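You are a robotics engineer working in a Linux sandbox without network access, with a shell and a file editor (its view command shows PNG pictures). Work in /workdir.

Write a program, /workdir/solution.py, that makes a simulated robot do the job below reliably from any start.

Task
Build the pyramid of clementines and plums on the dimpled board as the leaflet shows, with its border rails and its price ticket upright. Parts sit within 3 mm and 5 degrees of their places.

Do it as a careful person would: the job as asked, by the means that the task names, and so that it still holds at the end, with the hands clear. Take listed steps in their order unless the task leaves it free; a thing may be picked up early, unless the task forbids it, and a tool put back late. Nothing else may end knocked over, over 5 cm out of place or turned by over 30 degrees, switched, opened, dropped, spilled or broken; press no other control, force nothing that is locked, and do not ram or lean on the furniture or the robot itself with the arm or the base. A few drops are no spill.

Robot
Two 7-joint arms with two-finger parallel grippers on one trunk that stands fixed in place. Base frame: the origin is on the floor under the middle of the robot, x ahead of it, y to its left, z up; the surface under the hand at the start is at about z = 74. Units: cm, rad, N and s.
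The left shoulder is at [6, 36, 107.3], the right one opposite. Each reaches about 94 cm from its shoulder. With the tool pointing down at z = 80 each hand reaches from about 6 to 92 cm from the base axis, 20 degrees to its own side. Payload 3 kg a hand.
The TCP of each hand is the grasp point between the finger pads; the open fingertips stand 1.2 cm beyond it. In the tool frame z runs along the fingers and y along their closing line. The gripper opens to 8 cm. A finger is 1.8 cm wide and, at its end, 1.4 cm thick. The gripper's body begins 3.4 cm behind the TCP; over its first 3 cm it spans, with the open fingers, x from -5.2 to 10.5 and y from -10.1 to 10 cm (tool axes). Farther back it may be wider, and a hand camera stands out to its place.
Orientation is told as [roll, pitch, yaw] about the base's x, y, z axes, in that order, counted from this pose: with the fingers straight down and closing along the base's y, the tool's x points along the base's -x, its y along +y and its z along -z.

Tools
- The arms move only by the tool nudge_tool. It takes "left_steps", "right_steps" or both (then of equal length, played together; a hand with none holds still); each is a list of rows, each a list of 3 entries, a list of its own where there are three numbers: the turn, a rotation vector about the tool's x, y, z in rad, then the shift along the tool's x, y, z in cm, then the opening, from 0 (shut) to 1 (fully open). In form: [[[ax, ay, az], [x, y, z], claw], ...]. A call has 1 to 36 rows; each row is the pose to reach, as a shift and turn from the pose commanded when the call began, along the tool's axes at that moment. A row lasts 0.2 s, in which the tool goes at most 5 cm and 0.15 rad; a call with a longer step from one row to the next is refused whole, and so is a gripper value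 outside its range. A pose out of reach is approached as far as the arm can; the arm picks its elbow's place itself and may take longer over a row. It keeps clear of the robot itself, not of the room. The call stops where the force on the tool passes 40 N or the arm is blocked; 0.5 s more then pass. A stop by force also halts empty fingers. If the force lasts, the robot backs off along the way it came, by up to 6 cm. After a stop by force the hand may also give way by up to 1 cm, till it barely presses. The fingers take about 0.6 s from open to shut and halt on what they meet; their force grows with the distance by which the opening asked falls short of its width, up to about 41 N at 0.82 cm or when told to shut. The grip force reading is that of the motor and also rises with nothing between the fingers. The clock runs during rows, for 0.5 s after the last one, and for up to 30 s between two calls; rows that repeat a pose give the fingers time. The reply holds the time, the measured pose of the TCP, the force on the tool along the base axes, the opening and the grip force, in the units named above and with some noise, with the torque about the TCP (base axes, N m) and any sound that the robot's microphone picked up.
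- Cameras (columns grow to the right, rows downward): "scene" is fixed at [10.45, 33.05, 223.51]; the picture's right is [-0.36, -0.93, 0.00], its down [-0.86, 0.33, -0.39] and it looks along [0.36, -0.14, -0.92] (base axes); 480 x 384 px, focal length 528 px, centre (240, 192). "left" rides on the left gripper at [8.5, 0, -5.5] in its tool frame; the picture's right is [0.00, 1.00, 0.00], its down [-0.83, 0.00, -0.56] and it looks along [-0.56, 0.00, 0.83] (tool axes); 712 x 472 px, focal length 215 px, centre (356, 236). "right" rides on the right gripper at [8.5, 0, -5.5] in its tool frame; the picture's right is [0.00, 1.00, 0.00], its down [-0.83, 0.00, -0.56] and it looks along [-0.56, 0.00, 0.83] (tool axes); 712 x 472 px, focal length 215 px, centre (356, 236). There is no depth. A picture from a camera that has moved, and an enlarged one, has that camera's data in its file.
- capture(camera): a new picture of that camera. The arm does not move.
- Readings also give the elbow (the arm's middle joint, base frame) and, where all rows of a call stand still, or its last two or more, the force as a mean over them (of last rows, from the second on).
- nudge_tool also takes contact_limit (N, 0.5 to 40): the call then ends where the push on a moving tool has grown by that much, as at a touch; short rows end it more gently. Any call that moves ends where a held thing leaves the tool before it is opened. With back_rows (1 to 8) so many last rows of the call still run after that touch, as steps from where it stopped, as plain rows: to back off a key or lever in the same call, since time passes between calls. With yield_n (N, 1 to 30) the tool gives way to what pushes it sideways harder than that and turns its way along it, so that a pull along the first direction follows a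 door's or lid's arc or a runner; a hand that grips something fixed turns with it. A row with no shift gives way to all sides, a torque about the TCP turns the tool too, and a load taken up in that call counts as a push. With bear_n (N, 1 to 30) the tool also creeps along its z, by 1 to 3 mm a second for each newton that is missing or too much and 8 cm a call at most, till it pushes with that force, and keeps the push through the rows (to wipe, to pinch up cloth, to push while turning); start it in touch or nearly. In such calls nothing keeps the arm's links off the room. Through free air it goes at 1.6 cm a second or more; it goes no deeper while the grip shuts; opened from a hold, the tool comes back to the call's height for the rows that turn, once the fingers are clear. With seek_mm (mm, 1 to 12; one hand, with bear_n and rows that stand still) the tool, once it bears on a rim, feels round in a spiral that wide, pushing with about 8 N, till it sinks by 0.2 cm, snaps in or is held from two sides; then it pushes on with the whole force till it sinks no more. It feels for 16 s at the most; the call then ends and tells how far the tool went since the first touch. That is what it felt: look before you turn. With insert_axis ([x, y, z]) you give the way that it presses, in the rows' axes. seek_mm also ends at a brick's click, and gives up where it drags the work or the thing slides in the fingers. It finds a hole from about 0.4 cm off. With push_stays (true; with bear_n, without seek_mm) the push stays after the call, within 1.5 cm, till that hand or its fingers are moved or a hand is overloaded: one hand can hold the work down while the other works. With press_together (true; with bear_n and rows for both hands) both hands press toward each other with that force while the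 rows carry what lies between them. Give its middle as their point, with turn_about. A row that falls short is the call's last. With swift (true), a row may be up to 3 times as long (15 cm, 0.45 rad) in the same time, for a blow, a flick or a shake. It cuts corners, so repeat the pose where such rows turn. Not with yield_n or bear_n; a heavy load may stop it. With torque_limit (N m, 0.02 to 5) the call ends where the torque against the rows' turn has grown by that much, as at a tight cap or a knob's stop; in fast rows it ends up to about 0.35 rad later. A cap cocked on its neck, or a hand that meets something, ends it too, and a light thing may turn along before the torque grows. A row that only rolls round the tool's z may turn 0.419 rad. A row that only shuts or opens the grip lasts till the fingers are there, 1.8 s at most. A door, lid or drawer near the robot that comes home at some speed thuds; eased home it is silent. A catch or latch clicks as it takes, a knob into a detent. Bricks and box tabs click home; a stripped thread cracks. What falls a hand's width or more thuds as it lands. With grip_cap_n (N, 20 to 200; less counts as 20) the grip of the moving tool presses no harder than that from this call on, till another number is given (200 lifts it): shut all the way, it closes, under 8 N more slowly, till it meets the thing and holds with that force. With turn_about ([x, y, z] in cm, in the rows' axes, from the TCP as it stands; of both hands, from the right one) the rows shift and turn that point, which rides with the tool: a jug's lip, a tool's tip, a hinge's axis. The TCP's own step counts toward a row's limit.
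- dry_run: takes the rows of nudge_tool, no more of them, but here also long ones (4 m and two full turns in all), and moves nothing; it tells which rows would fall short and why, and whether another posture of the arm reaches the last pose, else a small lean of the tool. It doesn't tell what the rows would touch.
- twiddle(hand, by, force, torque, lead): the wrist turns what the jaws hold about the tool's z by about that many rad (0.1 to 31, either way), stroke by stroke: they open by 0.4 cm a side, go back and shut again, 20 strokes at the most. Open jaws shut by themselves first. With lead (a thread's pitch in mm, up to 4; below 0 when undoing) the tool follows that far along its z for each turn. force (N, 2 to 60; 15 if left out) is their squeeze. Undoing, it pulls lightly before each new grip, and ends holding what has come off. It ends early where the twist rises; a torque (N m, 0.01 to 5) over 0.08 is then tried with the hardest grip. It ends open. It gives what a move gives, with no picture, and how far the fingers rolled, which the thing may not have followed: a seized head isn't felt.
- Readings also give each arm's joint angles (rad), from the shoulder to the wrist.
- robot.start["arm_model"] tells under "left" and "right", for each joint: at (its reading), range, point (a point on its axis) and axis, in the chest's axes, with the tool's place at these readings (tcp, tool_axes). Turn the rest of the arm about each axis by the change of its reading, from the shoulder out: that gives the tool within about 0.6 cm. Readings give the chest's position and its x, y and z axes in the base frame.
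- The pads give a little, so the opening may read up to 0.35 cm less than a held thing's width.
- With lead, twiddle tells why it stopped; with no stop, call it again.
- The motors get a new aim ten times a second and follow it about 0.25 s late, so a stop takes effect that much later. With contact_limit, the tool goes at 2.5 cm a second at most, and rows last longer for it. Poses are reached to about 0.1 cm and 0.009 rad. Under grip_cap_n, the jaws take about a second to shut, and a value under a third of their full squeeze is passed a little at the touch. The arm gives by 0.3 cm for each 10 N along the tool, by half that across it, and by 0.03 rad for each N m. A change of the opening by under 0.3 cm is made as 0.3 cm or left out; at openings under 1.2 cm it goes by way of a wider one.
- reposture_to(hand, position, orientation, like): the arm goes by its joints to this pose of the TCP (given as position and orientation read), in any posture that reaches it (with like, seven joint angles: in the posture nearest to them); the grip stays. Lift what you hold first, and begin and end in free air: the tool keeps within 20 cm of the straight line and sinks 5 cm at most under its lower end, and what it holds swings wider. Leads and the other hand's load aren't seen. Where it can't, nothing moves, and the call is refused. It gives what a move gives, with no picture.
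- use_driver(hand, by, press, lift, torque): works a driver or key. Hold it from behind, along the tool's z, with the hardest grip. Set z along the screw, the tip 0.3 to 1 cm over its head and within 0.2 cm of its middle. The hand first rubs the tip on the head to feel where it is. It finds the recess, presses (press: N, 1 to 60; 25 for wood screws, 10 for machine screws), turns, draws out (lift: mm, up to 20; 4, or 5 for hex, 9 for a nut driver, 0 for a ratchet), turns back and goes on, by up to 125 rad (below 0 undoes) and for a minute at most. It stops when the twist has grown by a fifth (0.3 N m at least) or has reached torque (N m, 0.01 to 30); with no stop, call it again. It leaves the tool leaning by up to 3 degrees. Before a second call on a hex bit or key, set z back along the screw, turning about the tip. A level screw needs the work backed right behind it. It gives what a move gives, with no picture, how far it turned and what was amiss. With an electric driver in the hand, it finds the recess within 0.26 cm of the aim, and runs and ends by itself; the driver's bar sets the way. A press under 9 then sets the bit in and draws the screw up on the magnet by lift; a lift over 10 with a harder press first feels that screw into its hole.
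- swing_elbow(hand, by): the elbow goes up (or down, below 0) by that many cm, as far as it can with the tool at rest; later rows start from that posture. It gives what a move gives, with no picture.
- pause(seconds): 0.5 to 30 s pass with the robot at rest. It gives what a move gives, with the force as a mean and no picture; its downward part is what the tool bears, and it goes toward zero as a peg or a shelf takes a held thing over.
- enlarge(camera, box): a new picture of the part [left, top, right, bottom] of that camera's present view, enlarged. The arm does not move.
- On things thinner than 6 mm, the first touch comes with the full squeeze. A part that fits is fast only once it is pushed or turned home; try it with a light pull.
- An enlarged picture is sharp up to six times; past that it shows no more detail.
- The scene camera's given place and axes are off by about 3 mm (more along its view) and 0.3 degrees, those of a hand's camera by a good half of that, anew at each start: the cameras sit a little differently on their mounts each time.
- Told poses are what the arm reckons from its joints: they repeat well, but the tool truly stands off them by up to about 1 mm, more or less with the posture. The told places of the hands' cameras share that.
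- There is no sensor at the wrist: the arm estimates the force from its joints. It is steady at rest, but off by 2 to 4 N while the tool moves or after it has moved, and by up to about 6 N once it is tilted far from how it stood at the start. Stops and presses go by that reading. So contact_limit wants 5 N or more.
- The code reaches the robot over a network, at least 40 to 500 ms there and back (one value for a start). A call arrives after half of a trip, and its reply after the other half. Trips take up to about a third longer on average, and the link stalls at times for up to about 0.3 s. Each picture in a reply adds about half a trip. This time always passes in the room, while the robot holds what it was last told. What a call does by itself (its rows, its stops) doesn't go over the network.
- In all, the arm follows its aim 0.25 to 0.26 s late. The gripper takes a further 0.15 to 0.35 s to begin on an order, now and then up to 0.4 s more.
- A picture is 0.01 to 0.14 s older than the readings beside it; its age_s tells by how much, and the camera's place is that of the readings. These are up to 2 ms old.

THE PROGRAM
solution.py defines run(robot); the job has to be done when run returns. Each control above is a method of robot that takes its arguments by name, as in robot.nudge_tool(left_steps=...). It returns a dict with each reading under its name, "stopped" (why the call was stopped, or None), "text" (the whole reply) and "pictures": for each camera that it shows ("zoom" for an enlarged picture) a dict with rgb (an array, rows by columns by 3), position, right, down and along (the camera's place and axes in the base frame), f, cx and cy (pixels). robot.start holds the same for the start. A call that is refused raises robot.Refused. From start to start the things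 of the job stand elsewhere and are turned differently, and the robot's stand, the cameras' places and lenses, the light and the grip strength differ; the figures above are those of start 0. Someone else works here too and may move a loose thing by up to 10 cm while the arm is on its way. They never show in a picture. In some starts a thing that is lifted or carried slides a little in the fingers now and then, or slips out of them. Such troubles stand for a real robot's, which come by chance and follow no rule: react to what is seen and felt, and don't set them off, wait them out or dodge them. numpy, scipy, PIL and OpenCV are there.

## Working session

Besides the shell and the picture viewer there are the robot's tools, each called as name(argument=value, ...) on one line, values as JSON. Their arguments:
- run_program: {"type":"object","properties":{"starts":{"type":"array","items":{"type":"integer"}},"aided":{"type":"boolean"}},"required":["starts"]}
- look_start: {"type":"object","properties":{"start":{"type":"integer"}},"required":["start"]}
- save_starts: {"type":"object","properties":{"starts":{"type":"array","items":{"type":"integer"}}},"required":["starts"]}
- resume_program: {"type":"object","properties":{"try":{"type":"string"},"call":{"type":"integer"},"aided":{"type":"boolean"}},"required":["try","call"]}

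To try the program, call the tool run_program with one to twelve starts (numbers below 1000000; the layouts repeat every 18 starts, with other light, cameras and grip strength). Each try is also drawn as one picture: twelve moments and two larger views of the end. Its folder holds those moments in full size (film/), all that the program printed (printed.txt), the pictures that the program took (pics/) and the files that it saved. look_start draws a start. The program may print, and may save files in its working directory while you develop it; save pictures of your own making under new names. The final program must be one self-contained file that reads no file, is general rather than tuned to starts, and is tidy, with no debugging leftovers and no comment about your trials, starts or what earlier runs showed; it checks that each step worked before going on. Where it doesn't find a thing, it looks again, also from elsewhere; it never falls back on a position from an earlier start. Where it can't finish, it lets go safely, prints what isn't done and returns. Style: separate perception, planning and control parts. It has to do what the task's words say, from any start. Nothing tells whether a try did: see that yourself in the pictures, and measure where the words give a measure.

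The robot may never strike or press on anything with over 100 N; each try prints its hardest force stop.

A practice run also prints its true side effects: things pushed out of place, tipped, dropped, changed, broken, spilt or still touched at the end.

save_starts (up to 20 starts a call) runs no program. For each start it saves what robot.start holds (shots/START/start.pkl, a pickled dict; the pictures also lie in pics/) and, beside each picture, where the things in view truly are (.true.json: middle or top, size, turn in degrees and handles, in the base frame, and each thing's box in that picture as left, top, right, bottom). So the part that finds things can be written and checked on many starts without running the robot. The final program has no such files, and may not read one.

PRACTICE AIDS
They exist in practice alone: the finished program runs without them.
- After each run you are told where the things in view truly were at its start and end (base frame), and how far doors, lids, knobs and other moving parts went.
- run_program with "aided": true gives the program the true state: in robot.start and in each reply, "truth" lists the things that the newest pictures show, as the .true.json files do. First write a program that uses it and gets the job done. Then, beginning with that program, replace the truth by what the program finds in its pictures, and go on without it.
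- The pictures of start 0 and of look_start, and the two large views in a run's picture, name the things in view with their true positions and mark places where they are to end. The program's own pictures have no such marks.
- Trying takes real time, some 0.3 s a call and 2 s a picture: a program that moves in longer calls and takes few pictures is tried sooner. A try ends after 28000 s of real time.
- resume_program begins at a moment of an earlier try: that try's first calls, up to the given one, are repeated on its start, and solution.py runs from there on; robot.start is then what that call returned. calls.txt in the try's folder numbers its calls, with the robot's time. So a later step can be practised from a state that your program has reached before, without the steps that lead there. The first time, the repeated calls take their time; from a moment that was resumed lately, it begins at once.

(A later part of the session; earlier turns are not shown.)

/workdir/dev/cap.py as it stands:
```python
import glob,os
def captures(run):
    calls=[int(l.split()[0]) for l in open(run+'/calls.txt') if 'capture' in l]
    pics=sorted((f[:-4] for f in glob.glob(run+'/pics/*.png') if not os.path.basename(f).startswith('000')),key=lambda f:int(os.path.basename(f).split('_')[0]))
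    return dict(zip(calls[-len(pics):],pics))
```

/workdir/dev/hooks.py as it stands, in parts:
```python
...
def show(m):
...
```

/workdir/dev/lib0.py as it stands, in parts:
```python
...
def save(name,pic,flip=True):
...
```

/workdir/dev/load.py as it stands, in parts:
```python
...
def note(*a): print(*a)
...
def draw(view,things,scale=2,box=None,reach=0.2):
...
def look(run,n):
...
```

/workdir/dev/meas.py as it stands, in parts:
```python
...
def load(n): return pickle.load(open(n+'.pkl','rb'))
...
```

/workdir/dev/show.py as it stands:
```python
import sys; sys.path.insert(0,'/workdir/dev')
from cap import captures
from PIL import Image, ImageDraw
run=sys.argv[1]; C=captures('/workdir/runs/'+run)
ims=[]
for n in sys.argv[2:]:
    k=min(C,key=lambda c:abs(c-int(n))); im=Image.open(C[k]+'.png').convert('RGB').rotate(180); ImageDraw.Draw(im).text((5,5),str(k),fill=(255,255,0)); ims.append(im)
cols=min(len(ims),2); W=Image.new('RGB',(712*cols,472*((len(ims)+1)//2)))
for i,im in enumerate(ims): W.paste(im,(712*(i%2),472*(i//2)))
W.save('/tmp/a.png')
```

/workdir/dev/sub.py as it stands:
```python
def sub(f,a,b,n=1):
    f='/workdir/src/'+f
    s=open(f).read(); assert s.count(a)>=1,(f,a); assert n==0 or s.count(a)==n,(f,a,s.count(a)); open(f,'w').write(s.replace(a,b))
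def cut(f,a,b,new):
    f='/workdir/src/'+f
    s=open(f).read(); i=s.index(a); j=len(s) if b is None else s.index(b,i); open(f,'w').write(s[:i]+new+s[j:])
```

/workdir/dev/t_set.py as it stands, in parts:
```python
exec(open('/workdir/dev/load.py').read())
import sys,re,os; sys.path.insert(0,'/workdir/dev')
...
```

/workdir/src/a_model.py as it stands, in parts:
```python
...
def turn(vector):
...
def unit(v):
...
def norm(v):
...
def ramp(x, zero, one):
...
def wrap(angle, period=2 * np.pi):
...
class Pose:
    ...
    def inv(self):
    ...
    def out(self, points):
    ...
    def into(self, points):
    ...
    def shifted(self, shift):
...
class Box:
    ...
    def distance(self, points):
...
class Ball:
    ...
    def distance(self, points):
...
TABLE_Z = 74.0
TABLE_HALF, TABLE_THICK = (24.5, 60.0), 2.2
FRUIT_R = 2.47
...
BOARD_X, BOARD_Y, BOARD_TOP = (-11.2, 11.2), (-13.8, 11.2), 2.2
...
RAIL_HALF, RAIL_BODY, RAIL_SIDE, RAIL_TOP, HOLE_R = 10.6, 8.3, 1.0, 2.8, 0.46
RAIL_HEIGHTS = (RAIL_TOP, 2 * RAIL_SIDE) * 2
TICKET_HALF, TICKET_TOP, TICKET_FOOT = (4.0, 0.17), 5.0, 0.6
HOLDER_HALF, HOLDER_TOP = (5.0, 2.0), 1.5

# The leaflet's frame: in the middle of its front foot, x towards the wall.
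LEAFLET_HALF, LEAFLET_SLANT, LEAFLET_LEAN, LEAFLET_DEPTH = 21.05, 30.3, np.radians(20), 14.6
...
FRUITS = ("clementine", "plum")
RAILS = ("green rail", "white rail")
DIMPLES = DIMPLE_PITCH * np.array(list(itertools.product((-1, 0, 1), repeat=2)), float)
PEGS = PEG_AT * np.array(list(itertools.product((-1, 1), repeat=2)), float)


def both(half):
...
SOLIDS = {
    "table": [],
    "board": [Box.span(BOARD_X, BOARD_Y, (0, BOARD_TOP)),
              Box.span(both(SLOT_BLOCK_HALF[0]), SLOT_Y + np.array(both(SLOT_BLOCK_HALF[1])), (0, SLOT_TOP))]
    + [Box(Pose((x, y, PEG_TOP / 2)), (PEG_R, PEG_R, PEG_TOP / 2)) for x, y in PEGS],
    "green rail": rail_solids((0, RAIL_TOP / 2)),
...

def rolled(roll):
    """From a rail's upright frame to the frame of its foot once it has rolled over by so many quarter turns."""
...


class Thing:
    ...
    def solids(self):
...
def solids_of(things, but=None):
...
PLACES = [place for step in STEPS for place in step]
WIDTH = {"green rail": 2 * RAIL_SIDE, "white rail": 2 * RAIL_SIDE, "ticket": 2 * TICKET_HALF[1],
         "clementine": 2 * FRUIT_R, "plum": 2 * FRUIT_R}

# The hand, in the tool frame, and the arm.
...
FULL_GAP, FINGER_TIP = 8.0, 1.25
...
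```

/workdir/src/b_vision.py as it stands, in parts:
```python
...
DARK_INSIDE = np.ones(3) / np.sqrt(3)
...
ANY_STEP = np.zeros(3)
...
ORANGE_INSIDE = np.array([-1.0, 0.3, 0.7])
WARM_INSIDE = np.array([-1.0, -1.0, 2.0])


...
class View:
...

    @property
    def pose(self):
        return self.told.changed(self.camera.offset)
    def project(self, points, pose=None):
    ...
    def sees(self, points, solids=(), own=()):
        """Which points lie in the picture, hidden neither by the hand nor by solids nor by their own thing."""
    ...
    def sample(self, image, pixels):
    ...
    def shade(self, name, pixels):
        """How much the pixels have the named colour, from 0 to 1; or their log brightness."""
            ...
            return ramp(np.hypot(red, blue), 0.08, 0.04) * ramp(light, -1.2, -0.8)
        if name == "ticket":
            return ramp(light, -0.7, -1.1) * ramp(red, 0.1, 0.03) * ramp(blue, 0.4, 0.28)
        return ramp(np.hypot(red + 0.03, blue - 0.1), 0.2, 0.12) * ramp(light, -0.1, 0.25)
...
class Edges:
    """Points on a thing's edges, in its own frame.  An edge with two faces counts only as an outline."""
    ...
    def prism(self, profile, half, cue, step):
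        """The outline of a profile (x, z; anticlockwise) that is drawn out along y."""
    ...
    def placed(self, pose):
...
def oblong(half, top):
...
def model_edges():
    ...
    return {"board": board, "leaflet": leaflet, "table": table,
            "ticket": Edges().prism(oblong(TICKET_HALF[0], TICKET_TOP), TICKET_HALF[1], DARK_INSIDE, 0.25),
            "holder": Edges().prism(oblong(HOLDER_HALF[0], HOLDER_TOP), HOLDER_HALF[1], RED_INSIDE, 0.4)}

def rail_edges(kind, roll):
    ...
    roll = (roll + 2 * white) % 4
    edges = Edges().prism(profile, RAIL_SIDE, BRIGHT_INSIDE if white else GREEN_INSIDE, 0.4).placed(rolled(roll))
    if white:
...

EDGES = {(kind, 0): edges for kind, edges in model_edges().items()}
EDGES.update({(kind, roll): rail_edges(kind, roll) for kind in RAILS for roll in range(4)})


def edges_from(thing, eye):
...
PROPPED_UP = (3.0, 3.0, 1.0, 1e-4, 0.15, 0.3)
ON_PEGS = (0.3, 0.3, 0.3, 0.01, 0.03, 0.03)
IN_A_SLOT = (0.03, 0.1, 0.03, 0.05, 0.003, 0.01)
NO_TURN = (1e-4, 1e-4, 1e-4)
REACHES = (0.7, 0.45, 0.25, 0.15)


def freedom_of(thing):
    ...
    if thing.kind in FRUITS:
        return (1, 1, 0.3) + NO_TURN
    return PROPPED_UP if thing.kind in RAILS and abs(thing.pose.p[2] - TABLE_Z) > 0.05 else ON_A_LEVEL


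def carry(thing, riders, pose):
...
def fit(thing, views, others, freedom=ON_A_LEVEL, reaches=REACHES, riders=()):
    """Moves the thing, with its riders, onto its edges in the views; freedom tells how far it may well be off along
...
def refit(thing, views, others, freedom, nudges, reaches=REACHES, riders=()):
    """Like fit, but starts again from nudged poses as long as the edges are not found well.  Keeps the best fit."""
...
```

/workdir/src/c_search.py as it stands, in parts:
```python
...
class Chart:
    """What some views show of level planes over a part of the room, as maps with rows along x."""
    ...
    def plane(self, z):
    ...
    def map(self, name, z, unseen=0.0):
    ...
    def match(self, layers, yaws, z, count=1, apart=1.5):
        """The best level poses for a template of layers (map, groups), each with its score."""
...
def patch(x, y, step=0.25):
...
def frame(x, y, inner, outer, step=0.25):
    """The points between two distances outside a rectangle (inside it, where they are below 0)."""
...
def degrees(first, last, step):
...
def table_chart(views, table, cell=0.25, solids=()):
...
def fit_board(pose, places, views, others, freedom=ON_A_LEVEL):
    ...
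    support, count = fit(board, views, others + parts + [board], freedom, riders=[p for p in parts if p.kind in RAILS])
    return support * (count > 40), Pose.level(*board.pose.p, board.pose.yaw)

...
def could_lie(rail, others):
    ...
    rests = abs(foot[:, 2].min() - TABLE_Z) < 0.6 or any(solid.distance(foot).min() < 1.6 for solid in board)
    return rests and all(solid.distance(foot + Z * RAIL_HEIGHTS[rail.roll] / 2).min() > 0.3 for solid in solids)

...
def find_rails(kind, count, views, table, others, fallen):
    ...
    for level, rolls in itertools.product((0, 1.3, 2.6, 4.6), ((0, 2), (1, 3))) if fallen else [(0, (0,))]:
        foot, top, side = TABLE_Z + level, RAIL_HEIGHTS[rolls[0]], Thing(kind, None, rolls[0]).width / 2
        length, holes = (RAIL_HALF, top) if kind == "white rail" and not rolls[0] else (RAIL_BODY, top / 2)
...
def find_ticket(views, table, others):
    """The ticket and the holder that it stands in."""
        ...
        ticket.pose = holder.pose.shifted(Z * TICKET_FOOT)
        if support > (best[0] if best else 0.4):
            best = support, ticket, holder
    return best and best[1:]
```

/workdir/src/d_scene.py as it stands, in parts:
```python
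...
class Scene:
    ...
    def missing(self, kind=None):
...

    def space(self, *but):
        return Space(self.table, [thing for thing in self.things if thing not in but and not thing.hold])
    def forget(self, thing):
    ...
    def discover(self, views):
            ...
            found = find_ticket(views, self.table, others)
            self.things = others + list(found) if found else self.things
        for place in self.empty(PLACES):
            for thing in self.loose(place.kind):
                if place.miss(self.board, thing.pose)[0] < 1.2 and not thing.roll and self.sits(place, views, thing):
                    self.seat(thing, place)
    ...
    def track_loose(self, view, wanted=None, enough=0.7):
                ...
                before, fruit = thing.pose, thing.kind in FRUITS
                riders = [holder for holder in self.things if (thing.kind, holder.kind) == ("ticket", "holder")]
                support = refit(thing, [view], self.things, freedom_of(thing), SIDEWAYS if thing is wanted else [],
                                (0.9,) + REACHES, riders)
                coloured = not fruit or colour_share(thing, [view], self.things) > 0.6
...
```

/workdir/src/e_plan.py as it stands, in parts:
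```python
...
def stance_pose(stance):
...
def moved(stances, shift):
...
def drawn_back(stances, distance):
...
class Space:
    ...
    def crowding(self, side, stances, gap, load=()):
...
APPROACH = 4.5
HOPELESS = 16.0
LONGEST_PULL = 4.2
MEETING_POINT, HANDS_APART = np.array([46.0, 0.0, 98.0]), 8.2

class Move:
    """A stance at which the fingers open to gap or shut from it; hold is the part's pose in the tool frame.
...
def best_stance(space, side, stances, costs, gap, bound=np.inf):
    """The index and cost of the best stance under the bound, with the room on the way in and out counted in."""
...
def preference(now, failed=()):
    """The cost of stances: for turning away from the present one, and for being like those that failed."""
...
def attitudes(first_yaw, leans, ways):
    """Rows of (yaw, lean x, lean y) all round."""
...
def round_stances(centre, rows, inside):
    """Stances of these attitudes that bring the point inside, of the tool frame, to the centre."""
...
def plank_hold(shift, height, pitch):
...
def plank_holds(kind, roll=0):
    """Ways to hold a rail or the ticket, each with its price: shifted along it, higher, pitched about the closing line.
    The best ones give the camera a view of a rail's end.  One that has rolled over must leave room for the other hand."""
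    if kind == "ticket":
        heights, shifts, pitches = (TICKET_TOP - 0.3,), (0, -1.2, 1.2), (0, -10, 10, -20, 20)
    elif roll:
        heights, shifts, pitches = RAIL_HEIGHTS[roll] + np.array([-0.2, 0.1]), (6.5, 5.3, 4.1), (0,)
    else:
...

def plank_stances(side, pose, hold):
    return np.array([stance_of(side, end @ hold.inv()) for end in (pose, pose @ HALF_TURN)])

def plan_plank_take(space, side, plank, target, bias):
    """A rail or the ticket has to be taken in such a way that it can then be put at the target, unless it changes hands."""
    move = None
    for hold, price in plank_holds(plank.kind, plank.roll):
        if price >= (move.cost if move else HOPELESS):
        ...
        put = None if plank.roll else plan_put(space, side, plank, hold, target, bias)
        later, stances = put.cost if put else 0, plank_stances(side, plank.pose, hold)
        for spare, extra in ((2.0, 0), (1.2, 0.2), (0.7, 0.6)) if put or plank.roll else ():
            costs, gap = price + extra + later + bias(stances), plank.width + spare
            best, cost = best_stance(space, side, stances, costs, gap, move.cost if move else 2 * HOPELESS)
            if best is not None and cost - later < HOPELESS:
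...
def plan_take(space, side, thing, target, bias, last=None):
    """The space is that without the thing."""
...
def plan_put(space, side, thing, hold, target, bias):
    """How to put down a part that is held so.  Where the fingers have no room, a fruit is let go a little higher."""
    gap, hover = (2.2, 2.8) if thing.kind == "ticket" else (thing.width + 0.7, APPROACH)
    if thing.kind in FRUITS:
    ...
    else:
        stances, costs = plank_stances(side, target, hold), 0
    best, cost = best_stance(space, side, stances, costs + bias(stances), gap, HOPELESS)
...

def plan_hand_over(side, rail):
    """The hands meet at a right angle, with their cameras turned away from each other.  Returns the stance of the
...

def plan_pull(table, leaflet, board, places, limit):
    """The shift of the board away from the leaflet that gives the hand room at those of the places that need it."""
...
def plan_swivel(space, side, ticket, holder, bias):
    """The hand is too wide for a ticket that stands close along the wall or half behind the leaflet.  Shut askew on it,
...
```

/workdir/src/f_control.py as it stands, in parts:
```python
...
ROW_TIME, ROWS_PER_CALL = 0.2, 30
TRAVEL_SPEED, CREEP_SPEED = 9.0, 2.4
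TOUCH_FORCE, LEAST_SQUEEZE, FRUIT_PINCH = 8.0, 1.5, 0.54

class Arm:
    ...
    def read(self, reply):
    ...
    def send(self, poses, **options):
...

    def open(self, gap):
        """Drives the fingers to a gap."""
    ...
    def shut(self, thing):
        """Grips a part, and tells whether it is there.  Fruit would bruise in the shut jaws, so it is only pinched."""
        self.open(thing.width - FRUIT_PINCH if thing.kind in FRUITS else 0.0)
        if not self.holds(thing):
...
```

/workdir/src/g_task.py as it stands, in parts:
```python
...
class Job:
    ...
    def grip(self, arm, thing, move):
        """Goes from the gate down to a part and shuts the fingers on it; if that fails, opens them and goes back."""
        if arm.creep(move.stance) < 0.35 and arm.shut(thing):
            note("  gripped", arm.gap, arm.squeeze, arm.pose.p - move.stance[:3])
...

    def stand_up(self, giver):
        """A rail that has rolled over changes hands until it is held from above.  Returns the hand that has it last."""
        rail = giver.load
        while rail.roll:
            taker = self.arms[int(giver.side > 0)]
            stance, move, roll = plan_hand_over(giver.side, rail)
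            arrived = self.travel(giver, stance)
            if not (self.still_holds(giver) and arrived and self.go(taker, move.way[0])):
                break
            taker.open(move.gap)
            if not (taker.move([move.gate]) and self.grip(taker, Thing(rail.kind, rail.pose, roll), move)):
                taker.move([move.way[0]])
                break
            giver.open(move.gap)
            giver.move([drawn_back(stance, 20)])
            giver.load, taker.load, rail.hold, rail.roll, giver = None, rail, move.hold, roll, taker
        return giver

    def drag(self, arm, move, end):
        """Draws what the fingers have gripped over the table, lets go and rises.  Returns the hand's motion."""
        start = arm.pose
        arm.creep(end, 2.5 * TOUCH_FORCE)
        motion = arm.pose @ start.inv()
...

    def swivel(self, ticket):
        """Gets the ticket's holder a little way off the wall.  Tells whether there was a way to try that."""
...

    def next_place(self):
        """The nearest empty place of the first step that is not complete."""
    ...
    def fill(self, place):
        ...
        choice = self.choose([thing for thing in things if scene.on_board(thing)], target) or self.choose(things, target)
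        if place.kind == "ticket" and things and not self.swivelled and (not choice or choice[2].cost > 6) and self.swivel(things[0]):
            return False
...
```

```bash
cd /workdir && python3 dev/show.py 028_start44 362 370 372 375
```

```text
(no output)
```

View /tmp/a.png

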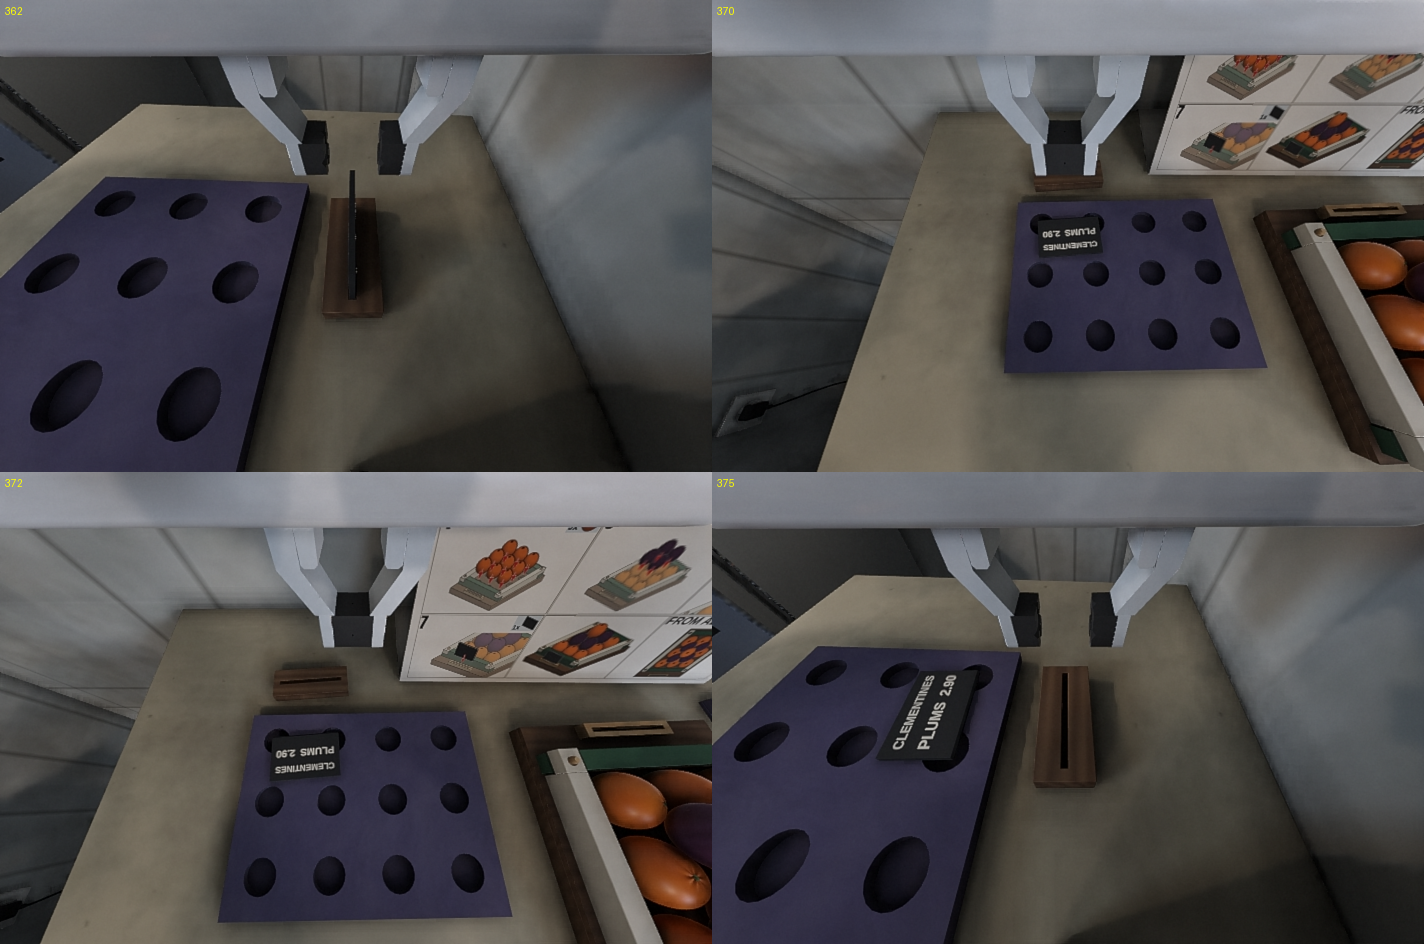

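```bash
cd /workdir && cp -r src bak/src_before_flat && cat > /tmp/t4.py <<'E'
exec(open('/workdir/dev/load.py').read())
ims=[]
for n in (370,372,375):
    s,v=look('028_start44',n)
    ch=Chart([v],(58,22),(76,42),0.05)
    _,px,_=ch.plane(75.6)[0]
    im=v.sample(v.rgb.astype(np.float32),px)[::-1,::-1]
    m=np.repeat(ch.map('ticket',75.6)[::-1,::-1,None]*255,3,2)
    ims.append(np.concatenate([np.clip(im*1.8,0,255),m],0))
Image.fromarray(np.concatenate(ims,1).astype(np.uint8)).save('/tmp/b.png')
E
python3 /tmp/t4.py; cat shots/8/pics/000_scene.true.json shots/8/pics/000_left.true.json | grep -io '"name": "[^"]*"' | sort | uniq -c
```

```text
     20 "name": "clementine"
      2 "name": "dimpled display board"
      4 "name": "green border rail"
      2 "name": "plum"
      4 "name": "white border rail"
```

View /tmp/b.png

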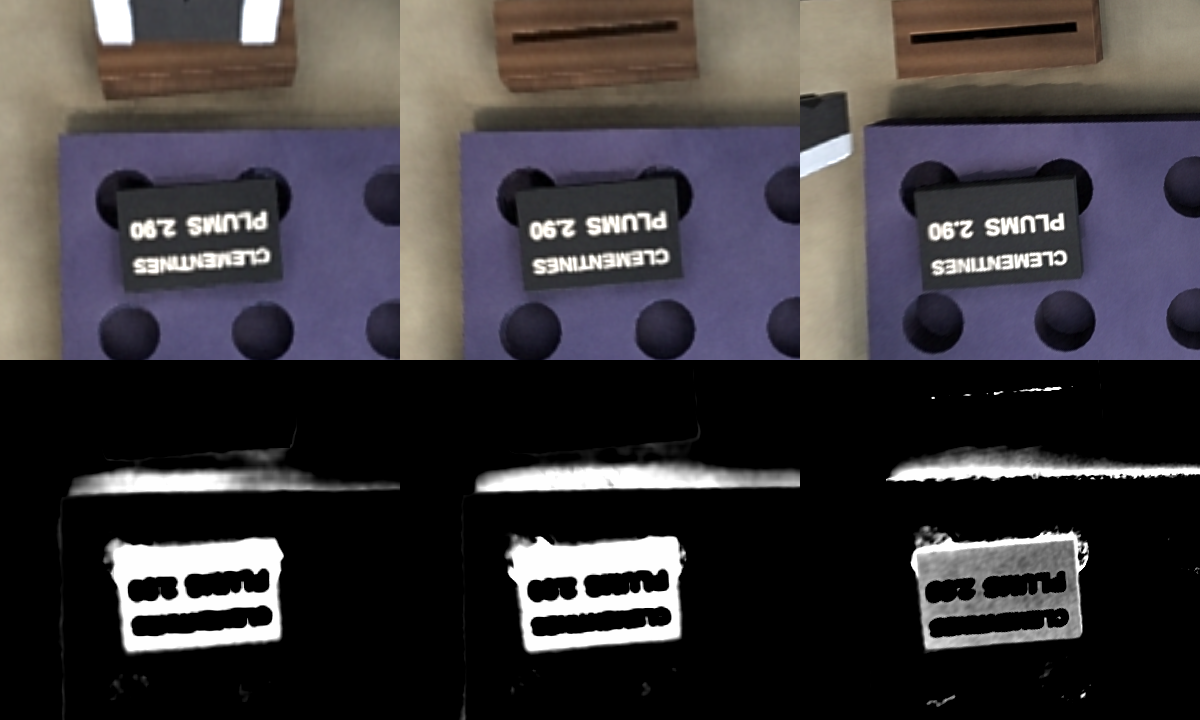

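```bash
cd /workdir && cat > /tmp/e.py <<'E'
exec(open('/workdir/dev/sub.py').read())
# ---- model
sub('a_model.py','RAIL_HEIGHTS = (RAIL_TOP, 2 * RAIL_SIDE) * 2\n','')
sub('a_model.py','''TICKET_HALF, TICKET_TOP, TICKET_FOOT = (4.0, 0.17), 5.0, 0.6
HOLDER_HALF, HOLDER_TOP = (5.0, 2.0), 1.5
''','''TICKET_HALF, TICKET_TOP, TICKET_FOOT = (4.0, 0.17), 5.0, 0.6
TEXT_LINES, BLANK_LINES = (2.05, 3.9), (0.6, 1.1, 3.0, 4.7)
HOLDER_HALF, HOLDER_TOP, TRAY_TOP = (5.0, 2.0), 1.5, 1.2
''')
sub('a_model.py','''WIDTH = {"green rail": 2 * RAIL_SIDE, "white rail": 2 * RAIL_SIDE, "ticket": 2 * TICKET_HALF[1],
         "clementine": 2 * FRUIT_R, "plum": 2 * FRUIT_R}
''','')
sub('a_model.py','''RAILS = ("green rail", "white rail")
''','''RAILS = ("green rail", "white rail")
WIDTH = {"green rail": 2 * RAIL_SIDE, "white rail": 2 * RAIL_SIDE, "ticket": 2 * TICKET_HALF[1],
         "clementine": 2 * FRUIT_R, "plum": 2 * FRUIT_R}
HEIGHT = {"green rail": RAIL_TOP, "white rail": RAIL_TOP, "ticket": TICKET_TOP}
''')
cut('a_model.py','def rolled(roll):','    @property\n    def solids(self)','''def height_of(kind, roll):
    """How high a rail or the ticket is once it has rolled over by so many quarter turns."""
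    return (WIDTH if roll % 2 else HEIGHT)[kind]


def rolled(kind, roll):
    """From the upright frame to the frame of the foot that it has then."""
    return Pose(Z * height_of(kind, roll) / 2, turn(X * roll * np.pi / 2)) @ Pose(-Z * HEIGHT[kind] / 2)


class Thing:
    """It may sit in a place, or have a hold: its pose in a tool's frame.  One that has fallen may have a roll."""

    def __init__(self, kind, pose, roll=0):
        self.kind, self.pose, self.roll = kind, pose, roll
        self.place = self.hold = None

    @property
    def width(self):
        return height_of(self.kind, self.roll + 1)

    @property
    def height(self):
        return height_of(self.kind, self.roll)

    @property
    def flat(self):
        return self.kind == "ticket" and self.roll % 2 == 1

    def solids_at(self, pose):
        return [solid.placed(pose @ rolled(self.kind, self.roll) if self.roll else pose) for solid in SOLIDS[self.kind]]

''')
sub('a_model.py','''    @property
    def yaw(self):''','''    def levelled(self):
        return Pose.level(*self.p, self.yaw)

    @property
    def yaw(self):''')
# ---- vision
sub('b_vision.py','WARM_INSIDE = np.array([-1.0, -1.0, 2.0])\n','')
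sub('b_vision.py','''        if name == "ticket":
''','''        if name == "tray":
            return ramp(blue, 0.3, 0.42) * ramp(red, -0.25, -0.15)
        if name == "ticket":
''')
sub('b_vision.py','''            "ticket": Edges().prism(oblong(TICKET_HALF[0], TICKET_TOP), TICKET_HALF[1], DARK_INSIDE, 0.25),
''','')
sub('b_vision.py','0.4).placed(rolled(roll))','0.4).placed(rolled(kind, roll))')
sub('b_vision.py','''EDGES = {(kind, 0)''','''def ticket_edges(roll):
    return Edges().prism(oblong(TICKET_HALF[0], TICKET_TOP), TICKET_HALF[1], DARK_INSIDE, 0.25).placed(rolled("ticket", roll))


EDGES = {(kind, 0)''')
sub('b_vision.py','''for kind in RAILS for roll in range(4)})
''','''for kind in RAILS for roll in range(4)})
EDGES.update({("ticket", roll): ticket_edges(roll) for roll in range(4)})
''')
sub('b_vision.py','''ON_PEGS =''','''LYING = (3.0, 3.0, 0.5, 0.1, 0.1, 0.3)
ON_PEGS =''')
sub('b_vision.py','''        return (1, 1, 0.3) + NO_TURN
''','''        return (1, 1, 0.3) + NO_TURN
    if thing.flat:
        return LYING
''')
# ---- search
sub('c_search.py','RAIL_HEIGHTS[rail.roll] / 2','rail.height / 2')
sub('c_search.py','RAIL_HEIGHTS[rolls[0]], Thing(kind, None, rolls[0]).width / 2','height_of(kind, rolls[0]), height_of(kind, rolls[0] + 1) / 2')
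sub('c_search.py','Pose.level(*board.pose.p, board.pose.yaw)','board.pose.levelled()')
sub('c_search.py','''        if support > (best[0] if best else 0.4):
            best = support, ticket, holder
    return best and best[1:]
''','''        if support > (best[0] if best else 0.4) and colour_share(ticket, views, others + [holder]) > 0.25:
            best = support, ticket, holder
    return best and best[1:]


def find_flat_ticket(views, table, others):
    """A ticket that has fallen on its face, by its two lines of text.  These also tell which edge is its top."""
    chart = table_chart(views, table, 0.2, solids_of(other for other in others if other.kind == "leaflet"))
    x, y = both(TICKET_HALF[0]), both(TICKET_TOP / 2)
    text, blank = (np.concatenate([patch(both(3.2), (TICKET_TOP / 2 - height,) * 2) for height in lines])
                   for lines in (TEXT_LINES, BLANK_LINES))
    options = []
    for level in (0, TRAY_TOP, BOARD_TOP):
        face = TABLE_Z + level + WIDTH["ticket"]
        layers = [(chart.map("light", face), [(text, 1), (blank, -1)]),
                  (chart.map("ticket", face), [(frame(x, y, -0.45, -0.15), 1), (frame(x, y, 0.4, 1.0), -0.5)])]
        for score, pose in chart.match(layers, degrees(0, 356, 4), TABLE_Z + level):
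            ticket = Thing("ticket", pose, 1)
            support = refit(ticket, views, others, LYING, [(0, 0, 0, *way, 0) for way in 0.3 * unit(PEGS)])
            note("  flat", level, score, support, ticket.pose.p, np.degrees(ticket.pose.yaw), np.degrees(ticket.pose.tilt))
            if score > 0.8 and support > 0.55:
                options.append((support, ticket))
    return max(options, key=lambda option: option[0])[1] if options else None


def tray_share(view, points, things):
    """The share of those points in sight that lie on one of the trays that the fruit came on."""
    points = points * [1, 1, 0] + Z * (TABLE_Z + TRAY_TOP)
    points = points[view.sees(points, solids_of(things))]
    return float(view.shade("tray", view.project(points)[None]).mean()) if len(points) else 0.5
''')
# ---- scene
sub('d_scene.py','''            self.things = others + list(found) if found else self.things
''','''            self.things = others + list(found) if found else self.things
        if self.missing("ticket") and fallen:
            self.things += filter(None, [find_flat_ticket(views, self.table, self.things)])
''')
sub('d_scene.py','''[holder for holder in self.things if (thing.kind, holder.kind) == ("ticket", "holder")]''','''self.holders_of(thing)''')
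sub('d_scene.py','''    def space(self, *but):''','''    def holders_of(self, thing):
        """The holder, if this is the ticket and stands in it."""
        return [holder for holder in self.things if (thing.kind, thing.roll, holder.kind) == ("ticket", 0, "holder")
                and norm(holder.pose.p - thing.pose.p) < 1.5]

    def space(self, *but):''')
# ---- plan
sub('e_plan.py','MEETING_POINT, HANDS_APART = np.array([46.0, 0.0, 98.0]), 8.2','''SKIM = 0.7
MEETING_POINT, HANDS_APART = np.array([46.0, 0.0, 98.0]), {"green rail": 8.2, "white rail": 8.2, "ticket": 5.8}''')
sub('e_plan.py','''    if kind == "ticket":
        heights, shifts, pitches = (TICKET_TOP - 0.3,)''','''    if kind == "ticket" and roll:
        heights, shifts, pitches = (FINGER_TIP,), (HANDS_APART[kind] / 2,), (0,)
    elif kind == "ticket":
        heights, shifts, pitches = (TICKET_TOP - 0.3,)''')
sub('e_plan.py','RAIL_HEIGHTS[roll] + np.array([-0.2, 0.1])','height_of(kind, roll) + np.array([-0.2, 0.1])')
sub('e_plan.py','''    """A rail or the ticket has to be taken in such a way that it can then be put at the target, unless it changes hands."""
    move = None''','''    """A rail or the ticket has to be taken in such a way that it can then be put at the target, unless it changes hands.
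    For a flat ticket the fingertips go right down to what it lies on, so the room is judged a little above that."""
    move, pose = None, plank.pose.levelled() if plank.flat else plank.pose''')
sub('e_plan.py','plank_stances(side, plank.pose, hold)\n        for spare','plank_stances(side, pose, hold)\n        for spare')
sub('e_plan.py','''            best, cost = best_stance(space, side, stances, costs, gap, move.cost if move else 2 * HOPELESS)''',
'''            best, cost = best_stance(space, side, moved(stances, Z * SKIM * plank.flat), costs, gap,
                                     move.cost if move else 2 * HOPELESS)''')
sub('e_plan.py','''    gap, hover = (2.2, 2.8) if thing.kind == "ticket" else (thing.width + 0.7, APPROACH)''','''    gap, hover = max(thing.width + 0.7, 2.2), 2.8 if thing.kind == "ticket" else APPROACH''')
sub('e_plan.py','plank_stances(side, target, hold), 0','plank_stances(side, target.shifted(Z * SKIM * thing.flat), hold), 0')
cut('e_plan.py','def plan_hand_over','def plan_pull','''def plan_hand_over(side, plank):
    """The hands meet at a right angle, with their cameras turned away from each other.  Returns the stance of the
    hand that gives the plank, the move of the one that takes it, and the roll that the plank has for that one."""
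    options, height = [], plank.width
    hold = plank_hold(HANDS_APART[plank.kind] + plank.hold.p[0], height - 0.35, 0)
    for yaw in (0, np.pi):
        give = round_stances(MEETING_POINT, [(-side * yaw, 0, -side * np.pi / 4)], plank.hold.out(Z * plank.height / 2))[0]
        take = round_stances(MEETING_POINT, [(side * (np.pi - yaw), 0, side * np.pi / 4)], hold.out(Z * height / 2))[0]
        _, y, z = ((stance_pose(take) @ hold).inv() @ stance_pose(give) @ plank.hold @ rolled(plank.kind, plank.roll)).R[:, 2]
        move = Move(take, [drawn_back(take, 20), drawn_back(take, APPROACH)], plank.height + 2.5, hold, -z)
        options.append((give, move, round(np.arctan2(-y, z) / (np.pi / 2)) % 4))
    return min(options, key=lambda option: round(option[1].cost))


''')
open('/workdir/src/e_plan.py','a').write('''

def plan_slide(space, side, ticket, tray_share, bias):
    """A flat ticket that is propped up or lies in a corner is drawn, under the tips of the shut fingers, to where it lies
    level with room around it.  It cannot be drawn up onto a tray that it does not lean on.  The space is that without it."""
    start, hold = ticket.pose.levelled(), plank_holds("ticket", ticket.roll)[0][0]
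    outline, around = (np.insert(patch(both(TICKET_HALF[0] + margin / 4), both(TICKET_TOP / 2 + margin), 0.5), 2, 0, axis=1)
                       for margin in (0, 2.0))
    on_table = ticket.pose.out(outline)[:, 2].max() < TABLE_Z + TRAY_TOP / 2

    def room(points):
        points = points * [1, 1, 0] + Z * (TABLE_Z + 0.8)
        return np.array([solid.distance(points).min() for solid, _ in space.obstacles[1:]])

    def cost(shift):
        way = np.concatenate([start.out(outline) + share * shift for share in (0.25, 0.5, 0.75, 1)])
        squeeze = np.minimum(room(start.out(outline)), 0.5) - room(way)
        share = tray_share(start.out(around) + shift)
        if squeeze.max() > 0.3 or on_table and tray_share(way) > 0.1 or space.table.pose.into(way)[:, 0].min() < -TABLE_HALF[0]:
            return np.inf
        end = Pose((*(start.p + shift)[:2], TABLE_Z + round(share) * TRAY_TOP + SKIM), start.R)
        grip = best_stance(space, side, plank_stances(side, end, hold), np.zeros(2), TICKET_TOP + 2.0)[1]
        return min(grip, 2 * HOPELESS) + 40 * min(share, 1 - share) + 0.15 * norm(shift)

    shift = min((turn(Z * way) @ X * distance for way in degrees(0, 330, 30) for distance in (2.5, 5, 7.5, 10)), key=cost)
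    rows = attitudes(0.0, (12, 24), 8)
    stances = round_stances(ticket.pose.out(Z * ticket.height) + 1.2 * unit(shift), rows, Z * FINGER_TIP)
    costs = 3 * norm(rows[:, 1:]) + bias(stances) + space.crowding(side, moved(stances, shift + Z * 2 * SKIM), 0.0)
    best, _ = best_stance(space, side, moved(stances, Z * 2 * SKIM), costs, 0.0, HOPELESS)
    if best is None or np.isinf(cost(shift)):
        return None
    return Move(stances[best], [moved(stances[best], Z * APPROACH)], 0.0, None, 0.0, moved(stances[best], shift))
''')
# ---- control
sub('f_control.py','''        """Grips a part, and tells whether it is there.  Fruit would bruise in the shut jaws, so it is only pinched."""
        self.open(thing.width - FRUIT_PINCH if thing.kind in FRUITS else 0.0)''','''        """Grips a part, and tells whether it is there.  In the shut jaws fruit would bruise and a ticket held by its
        edges might buckle, so these are only pinched."""
        self.open(thing.width - PINCH if thing.kind in FRUITS or thing.flat else 0.0)''')
sub('f_control.py','FRUIT_PINCH','PINCH')
sub('f_control.py','''    def open(self, gap):''','''    def wipe(self, shift):
        """Draws the fingertips slowly over what they touch, bearing on it."""
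        count = int(norm(shift) / (CREEP_SPEED * ROW_TIME / 1.5)) + 1
        shares = np.clip(np.arange(-2, count + 1) / count, 0, 1)
        self.send([self.pose.shifted(share * shift) for share in shares], bear_n=0.75 * TOUCH_FORCE)

    def open(self, gap):''')
# ---- task
sub('g_task.py','''        if arm.creep(move.stance) < 0.35 and arm.shut(thing):''','''        deeper = SKIM * thing.flat
        if arm.creep(drawn_back(move.stance, -deeper)) < 0.35 + deeper and arm.shut(thing):''')
cut('g_task.py','    def stand_up(','    def drag(','''    def stand_up(self, giver):
        """A rail or the ticket that has rolled over changes hands until it is held from above.
        Returns the hand that has it last."""
        plank = giver.load
        while plank.roll:
            taker = self.arms[int(giver.side > 0)]
            stance, move, roll = plan_hand_over(giver.side, plank)
            note(" hand over", plank.roll, roll, show(move))
            arrived = self.travel(giver, stance)
            if not (self.still_holds(giver) and arrived and self.go(taker, move.way[0])):
                break
            taker.open(move.gap)
            if not (taker.move([move.gate]) and self.grip(taker, Thing(plank.kind, plank.pose, roll), move)):
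                taker.move([move.way[0]])
                self.still_holds(giver)
                break
            giver.open(plank.width + 2.0)
            giver.move([drawn_back(stance, 20)])
            giver.load, taker.load, plank.hold, plank.roll, giver = None, plank, move.hold, roll, taker
        return giver

''')
cut('g_task.py','    def swivel(','    def next_place','''    def swivel(self, ticket, holder):
        """Gets the ticket's holder a little way off the wall.  Tells whether there was a way to try that."""
        def plan(arm):
            return plan_swivel(self.scene.space(ticket, holder), arm.side, ticket, holder, self.bias(arm))

        arm = self.arms[int(ticket.pose.p[1] < 0)]
        move = plan(arm)
        if not move:
            return False
        move = self.seize(arm, ticket, move, lambda _: plan(arm))
        if move:
            self.swivelled = True
            self.drag(arm, move, move.end)
            end = arm.pose @ move.hold
            carry(ticket, [holder], Pose.level(*end.p[:2], ticket.pose.p[2], ticket.pose.yaw + wrap(end.yaw - ticket.pose.yaw, np.pi)))
            self.finds(arm, ticket)
        return True

    def slide(self, ticket):
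        """Draws a flat ticket to where it can be pinched.  Tells whether there was a way to try that."""
        scene, arm = self.scene, self.arms[int(ticket.pose.p[1] < 0)]
        view = self.view_of(ticket.pose.p + 3 * X, 18)
        move = plan_slide(scene.space(ticket), arm.side, ticket, lambda points: tray_share(view, points, scene.things), self.bias(arm))
        if not move or not self.enter(arm, move):
            return False
        note(" slide", move.stance, move.end - move.stance)
        arm.creep(moved(move.stance, -Z * 2 * SKIM))
        arm.wipe((move.end - move.stance)[:3])
        arm.move([moved(arm.stance, Z * APPROACH)])
        scene.forget(ticket)
        scene.last_seen, self.failed = arm.pose.p, []
        return True

    def free_ticket(self, ticket, choice):
        """Moves a ticket that is hard to take where it is.  Tells whether that was tried."""
        hard = not choice or choice[2].cost > 6
        if ticket.flat:
            return (hard or ticket.pose.tilt > 0.1 or len(self.failed) > 1) and self.slide(ticket)
        return hard and not self.swivelled and any(self.swivel(ticket, holder) for holder in self.scene.holders_of(ticket))

''')
sub('g_task.py','''things and not self.swivelled and (not choice or choice[2].cost > 6) and self.swivel(things[0]):''','''things and self.free_ticket(things[0], choice):''')
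E
python3 /tmp/e.py && grep -n "RAIL_HEIGHTS\|FRUIT_PINCH" src/*.py; cat > /tmp/t5.py <<'E'
exec(open('/workdir/dev/load.py').read())
import time
for n in (370,372,375,389):
    s,v=look('028_start44',n)
    others=[t for t in s.things if t.kind!='ticket']
    _cs=colour_share
    def colour_share(*a):
        r=_cs(*a); print('   colour',round(r,2)); return r
    print(n,find_ticket([v],s.table,[t for t in others if t.kind!='holder'])); colour_share=_cs
    t0=time.time(); t=find_flat_ticket([v],s.table,others); print(time.time()-t0)
s,v=look('028_start44',372); s.things=[x for x in s.things if x.kind!='ticket']+[t]
for side in (1,-1):
  m=plan_take(s.space(t),side,t,s.board.pose@PLACES[-1].pose,preference(np.zeros(6))); print(m and (m.stance,m.gap,m.cost,m.hold.p))
t0=time.time(); m=plan_slide(s.space(t),1,t,lambda p: tray_share(v,p,s.things),preference(np.zeros(6))); print(m.stance,m.end,time.time()-t0)
E
python3 /tmp/t5.py
```

```text
370 None
  flat 0 2.1390624046325684 0.7045094706218024 [64.29 32.03 75.3 ] -85.40442242500556 6.190771880909489
  flat 1.2 2.2274363040924072 0.7048068201891665 [64.21 32.02 75.53] -84.72226565786222 6.15291199869921
  flat 2.2 2.1270976066589355 0.7143644968959941 [64.12 32.02 75.76] -83.68200175698495 7.271555576406722
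3.523073673248291
   colour 0.15
   colour 0.15
   colour 0.14
372 None
  flat 0 2.117781400680542 0.5740802044734741 [64.29 32.1  74.79] -84.82432039499935 5.69331858421356
  flat 1.2 2.2128098011016846 0.6731575736406411 [64.23 31.97 75.68] -85.70527646125649 4.8586317161079835
  flat 2.2 2.104264259338379 0.6999564388995697 [64.19 31.9  76.08] -86.04806673844891 7.310986349750221
3.5771241188049316
   colour 0.15
   colour 0.22
   colour 0.15
375 None
  flat 0 1.5798841714859009 0.6360757856374043 [63.63 32.24 74.32] -83.44885437155499 10.427551929072626
  flat 1.2 1.7518649101257324 0.6674429389777196 [64.81 31.87 75.64] -83.11546392516097 7.14599341237665
  flat 2.2 1.681911826133728 0.6683646502850437 [65.27 31.46 76.24] -81.93324602797873 4.429717380393218
3.4541103839874268
   colour 0.06
   colour 0.05
   colour 0.14
389 None
  flat 0 1.5531188249588013 0.6658091658240244 [63.75 31.91 74.41] -88.05079068000133 11.068056707877677
  flat 1.2 1.676802635192871 0.7124039077581916 [64.36 32.15 75.34] -85.96855249530637 2.657458143112933
  flat 2.2 1.6266103982925415 0.6846789891198449 [64.83 32.35 75.63] -89.10771105814983 11.145250669932322
3.38283109664917
(array([64.15, 35.05, 76.59, -1.5 ,  0.  ,  0.  ]), 7.0, np.float64(0.3800521153060019), array([-2.9 ,  0.  ,  1.25]))
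None
[63.77 31.11 76.93  0.    0.    0.  ] [62.52 28.95 76.93  0.    0.    0.  ] 0.6288516521453857
```

```bash
cd /workdir && cat > /tmp/t6.py <<'E'
exec(open('/workdir/dev/load.py').read())
ims=[]
for n in (372,375):
    s,v=look('028_start44',n)
    others=[t for t in s.things if t.kind!='ticket']
    for z in (74.8,75.2,75.6):
        t=Thing('ticket',Pose.level(64.3,32.0,z,np.radians(-85.5)),1)
        print(n,z,fit(t,[v],others,(3,3,1e-3,1e-4,1e-4,.3)),t.pose.p,np.degrees(t.pose.yaw))
    t=Thing('ticket',Pose.level(64.3,32.0,75.2,np.radians(-85.5)),1)
    print(fit(t,[v],others,(3,3,.5,1e-4,1e-4,.3)),t.pose.p,np.degrees(t.pose.yaw))
    v.rgb=np.clip(v.rgb*2.0,0,255).astype(np.uint8)
    im=draw(v,[t],5); c=(np.array([712,472])-v.project(t.pose.p[None])[0])*5
    x,y=c.astype(int); ims.append(im[y-250:y+250,x-300:x+300])
Image.fromarray(np.concatenate(ims,1)).save('/tmp/b.png')
E
python3 /tmp/t6.py
```

```text
372 74.8 (0.45177013874396865, 108) [64.29 32.2  74.8 ] -85.37703913074223
372 75.2 (0.5550781821046215, 108) [64.26 32.04 75.2 ] -85.35686267433157
372 75.6 (0.607454315809644, 108) [64.23 31.91 75.6 ] -85.36268021085317
(0.5551396794051308, 108) [64.25 32.03 75.26] -85.35542294497456
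375 74.8 (0.30503657611548457, 108) [64.54 32.05 74.8 ] -82.59998986479721
375 75.2 (0.5611729267319125, 108) [64.16 32.08 75.2 ] -85.52497510538473
375 75.6 (0.61010024396668, 108) [64.55 31.95 75.6 ] -85.54878477776559
(0.6320150978090803, 108) [64.52 31.95 75.56] -85.80661999407654
```

View /tmp/b.png

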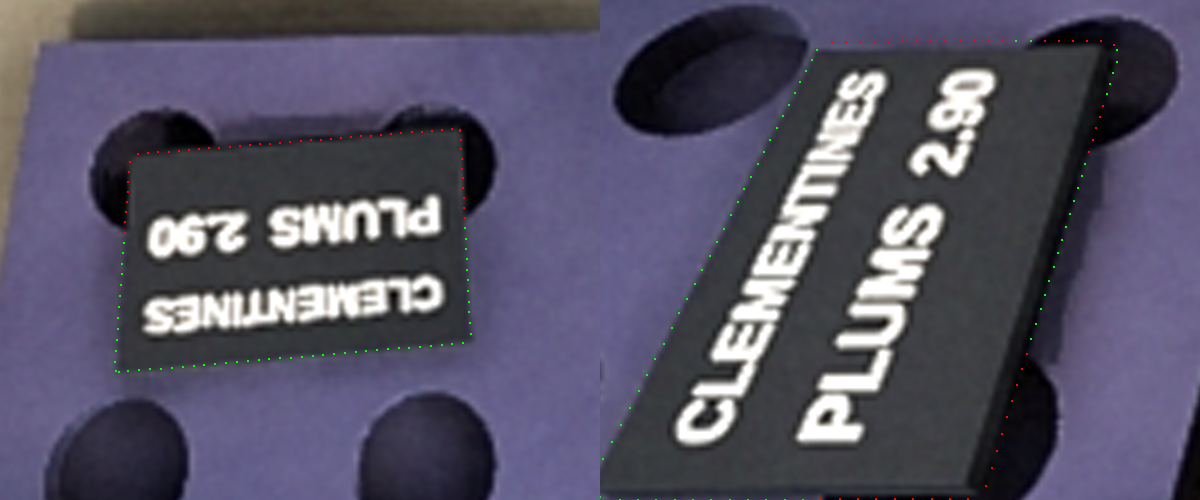

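```bash
cd /workdir && cat > /tmp/e.py <<'E'
exec(open('/workdir/dev/sub.py').read())
sub('b_vision.py','''def ticket_edges(roll):
    return Edges().prism(oblong(TICKET_HALF[0], TICKET_TOP), TICKET_HALF[1], DARK_INSIDE, 0.25).placed(rolled("ticket", roll))
''','''def ticket_edges(roll):
    """A flat ticket may border on hollows that are darker than itself."""
    edges = Edges().prism(oblong(TICKET_HALF[0], TICKET_TOP), TICKET_HALF[1], ANY_STEP if roll % 2 else DARK_INSIDE, 0.25)
    return edges.placed(rolled("ticket", roll))
''')
sub('b_vision.py','''REACHES = (0.7, 0.45, 0.25, 0.15)
''','''REACHES, SHORT_OF_TEXT = (0.7, 0.45, 0.25, 0.15), (0.35, 0.35, 0.25, 0.15)
''')
sub('c_search.py','''for way in 0.3 * unit(PEGS)])''','''for way in 0.3 * unit(PEGS)], SHORT_OF_TEXT)''')
sub('c_search.py','table_chart(views, table, 0.2, solids_of(other for other in others if other.kind == "leaflet"))','table_chart(views, table, solids=solids_of(other for other in others if other.kind == "leaflet"))')
sub('d_scene.py','''                                (0.9,) + REACHES, riders)''','''                                SHORT_OF_TEXT if thing.flat else (0.9,) + REACHES, riders)''')
E
python3 /tmp/e.py; python3 /tmp/t5.py | grep -v colour
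```

```text
370 None
  flat 0 2.1725008487701416 0.8420645908873544 [64.3  32.03 75.08] -85.70837426182868 2.515834435836021
  flat 1.2 2.172612428665161 0.8777737610628705 [64.21 32.01 75.33] -85.59968983033778 1.6461469428274373
  flat 2.2 2.1507441997528076 0.8780936885749441 [64.14 32.01 75.7 ] -83.99205749169921 6.903235220090656
1.9334619045257568
372 None
  flat 0 2.141488552093506 0.982004112484636 [64.26 32.04 75.11] -85.24660191061896 1.7636449867180055
  flat 1.2 2.1583352088928223 0.8425987385562449 [64.24 32.01 75.33] -85.4507009689165 0.7182284200894441
  flat 2.2 2.124025821685791 0.9025825327008169 [64.18 31.89 76.08] -86.00527058463196 7.259301942665851
1.945361614227295
375 None
  flat 0 1.6278640031814575 0.8441246144495698 [63.33 33.13 74.31] -83.37579275755806 3.8596949327313625
  flat 1.2 1.6959376335144043 0.8608603779281456 [64.47 31.97 75.48] -84.25109351739039 1.7745873090337774
  flat 2.2 1.6464194059371948 0.7847703684460121 [65.11 31.69 76.04] -81.19590780100044 5.948024411296151
1.8954071998596191
389 None
  flat 0 1.5063025951385498 0.8691552973557003 [63.33 31.57 74.13] -85.4931649036595 4.06336153031625
  flat 1.2 1.6090692281723022 0.9122468306362534 [64.1  32.03 75.27] -85.515742524405 3.169683310988755
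  flat 2.2 1.6053223609924316 0.732208341082886 [64.61 32.54 75.76] -85.28070037359643 0.4199054947641911
2.0024170875549316
(array([63.87, 34.92, 76.52, -1.49,  0.  ,  0.  ]), 7.0, np.float64(0.3791037523206313), array([-2.9 ,  0.  ,  1.25]))
None
[63.04 31.43 76.86  0.    0.    0.  ] [60.88 30.18 76.86  0.    0.    0.  ] 0.5928399562835693
```

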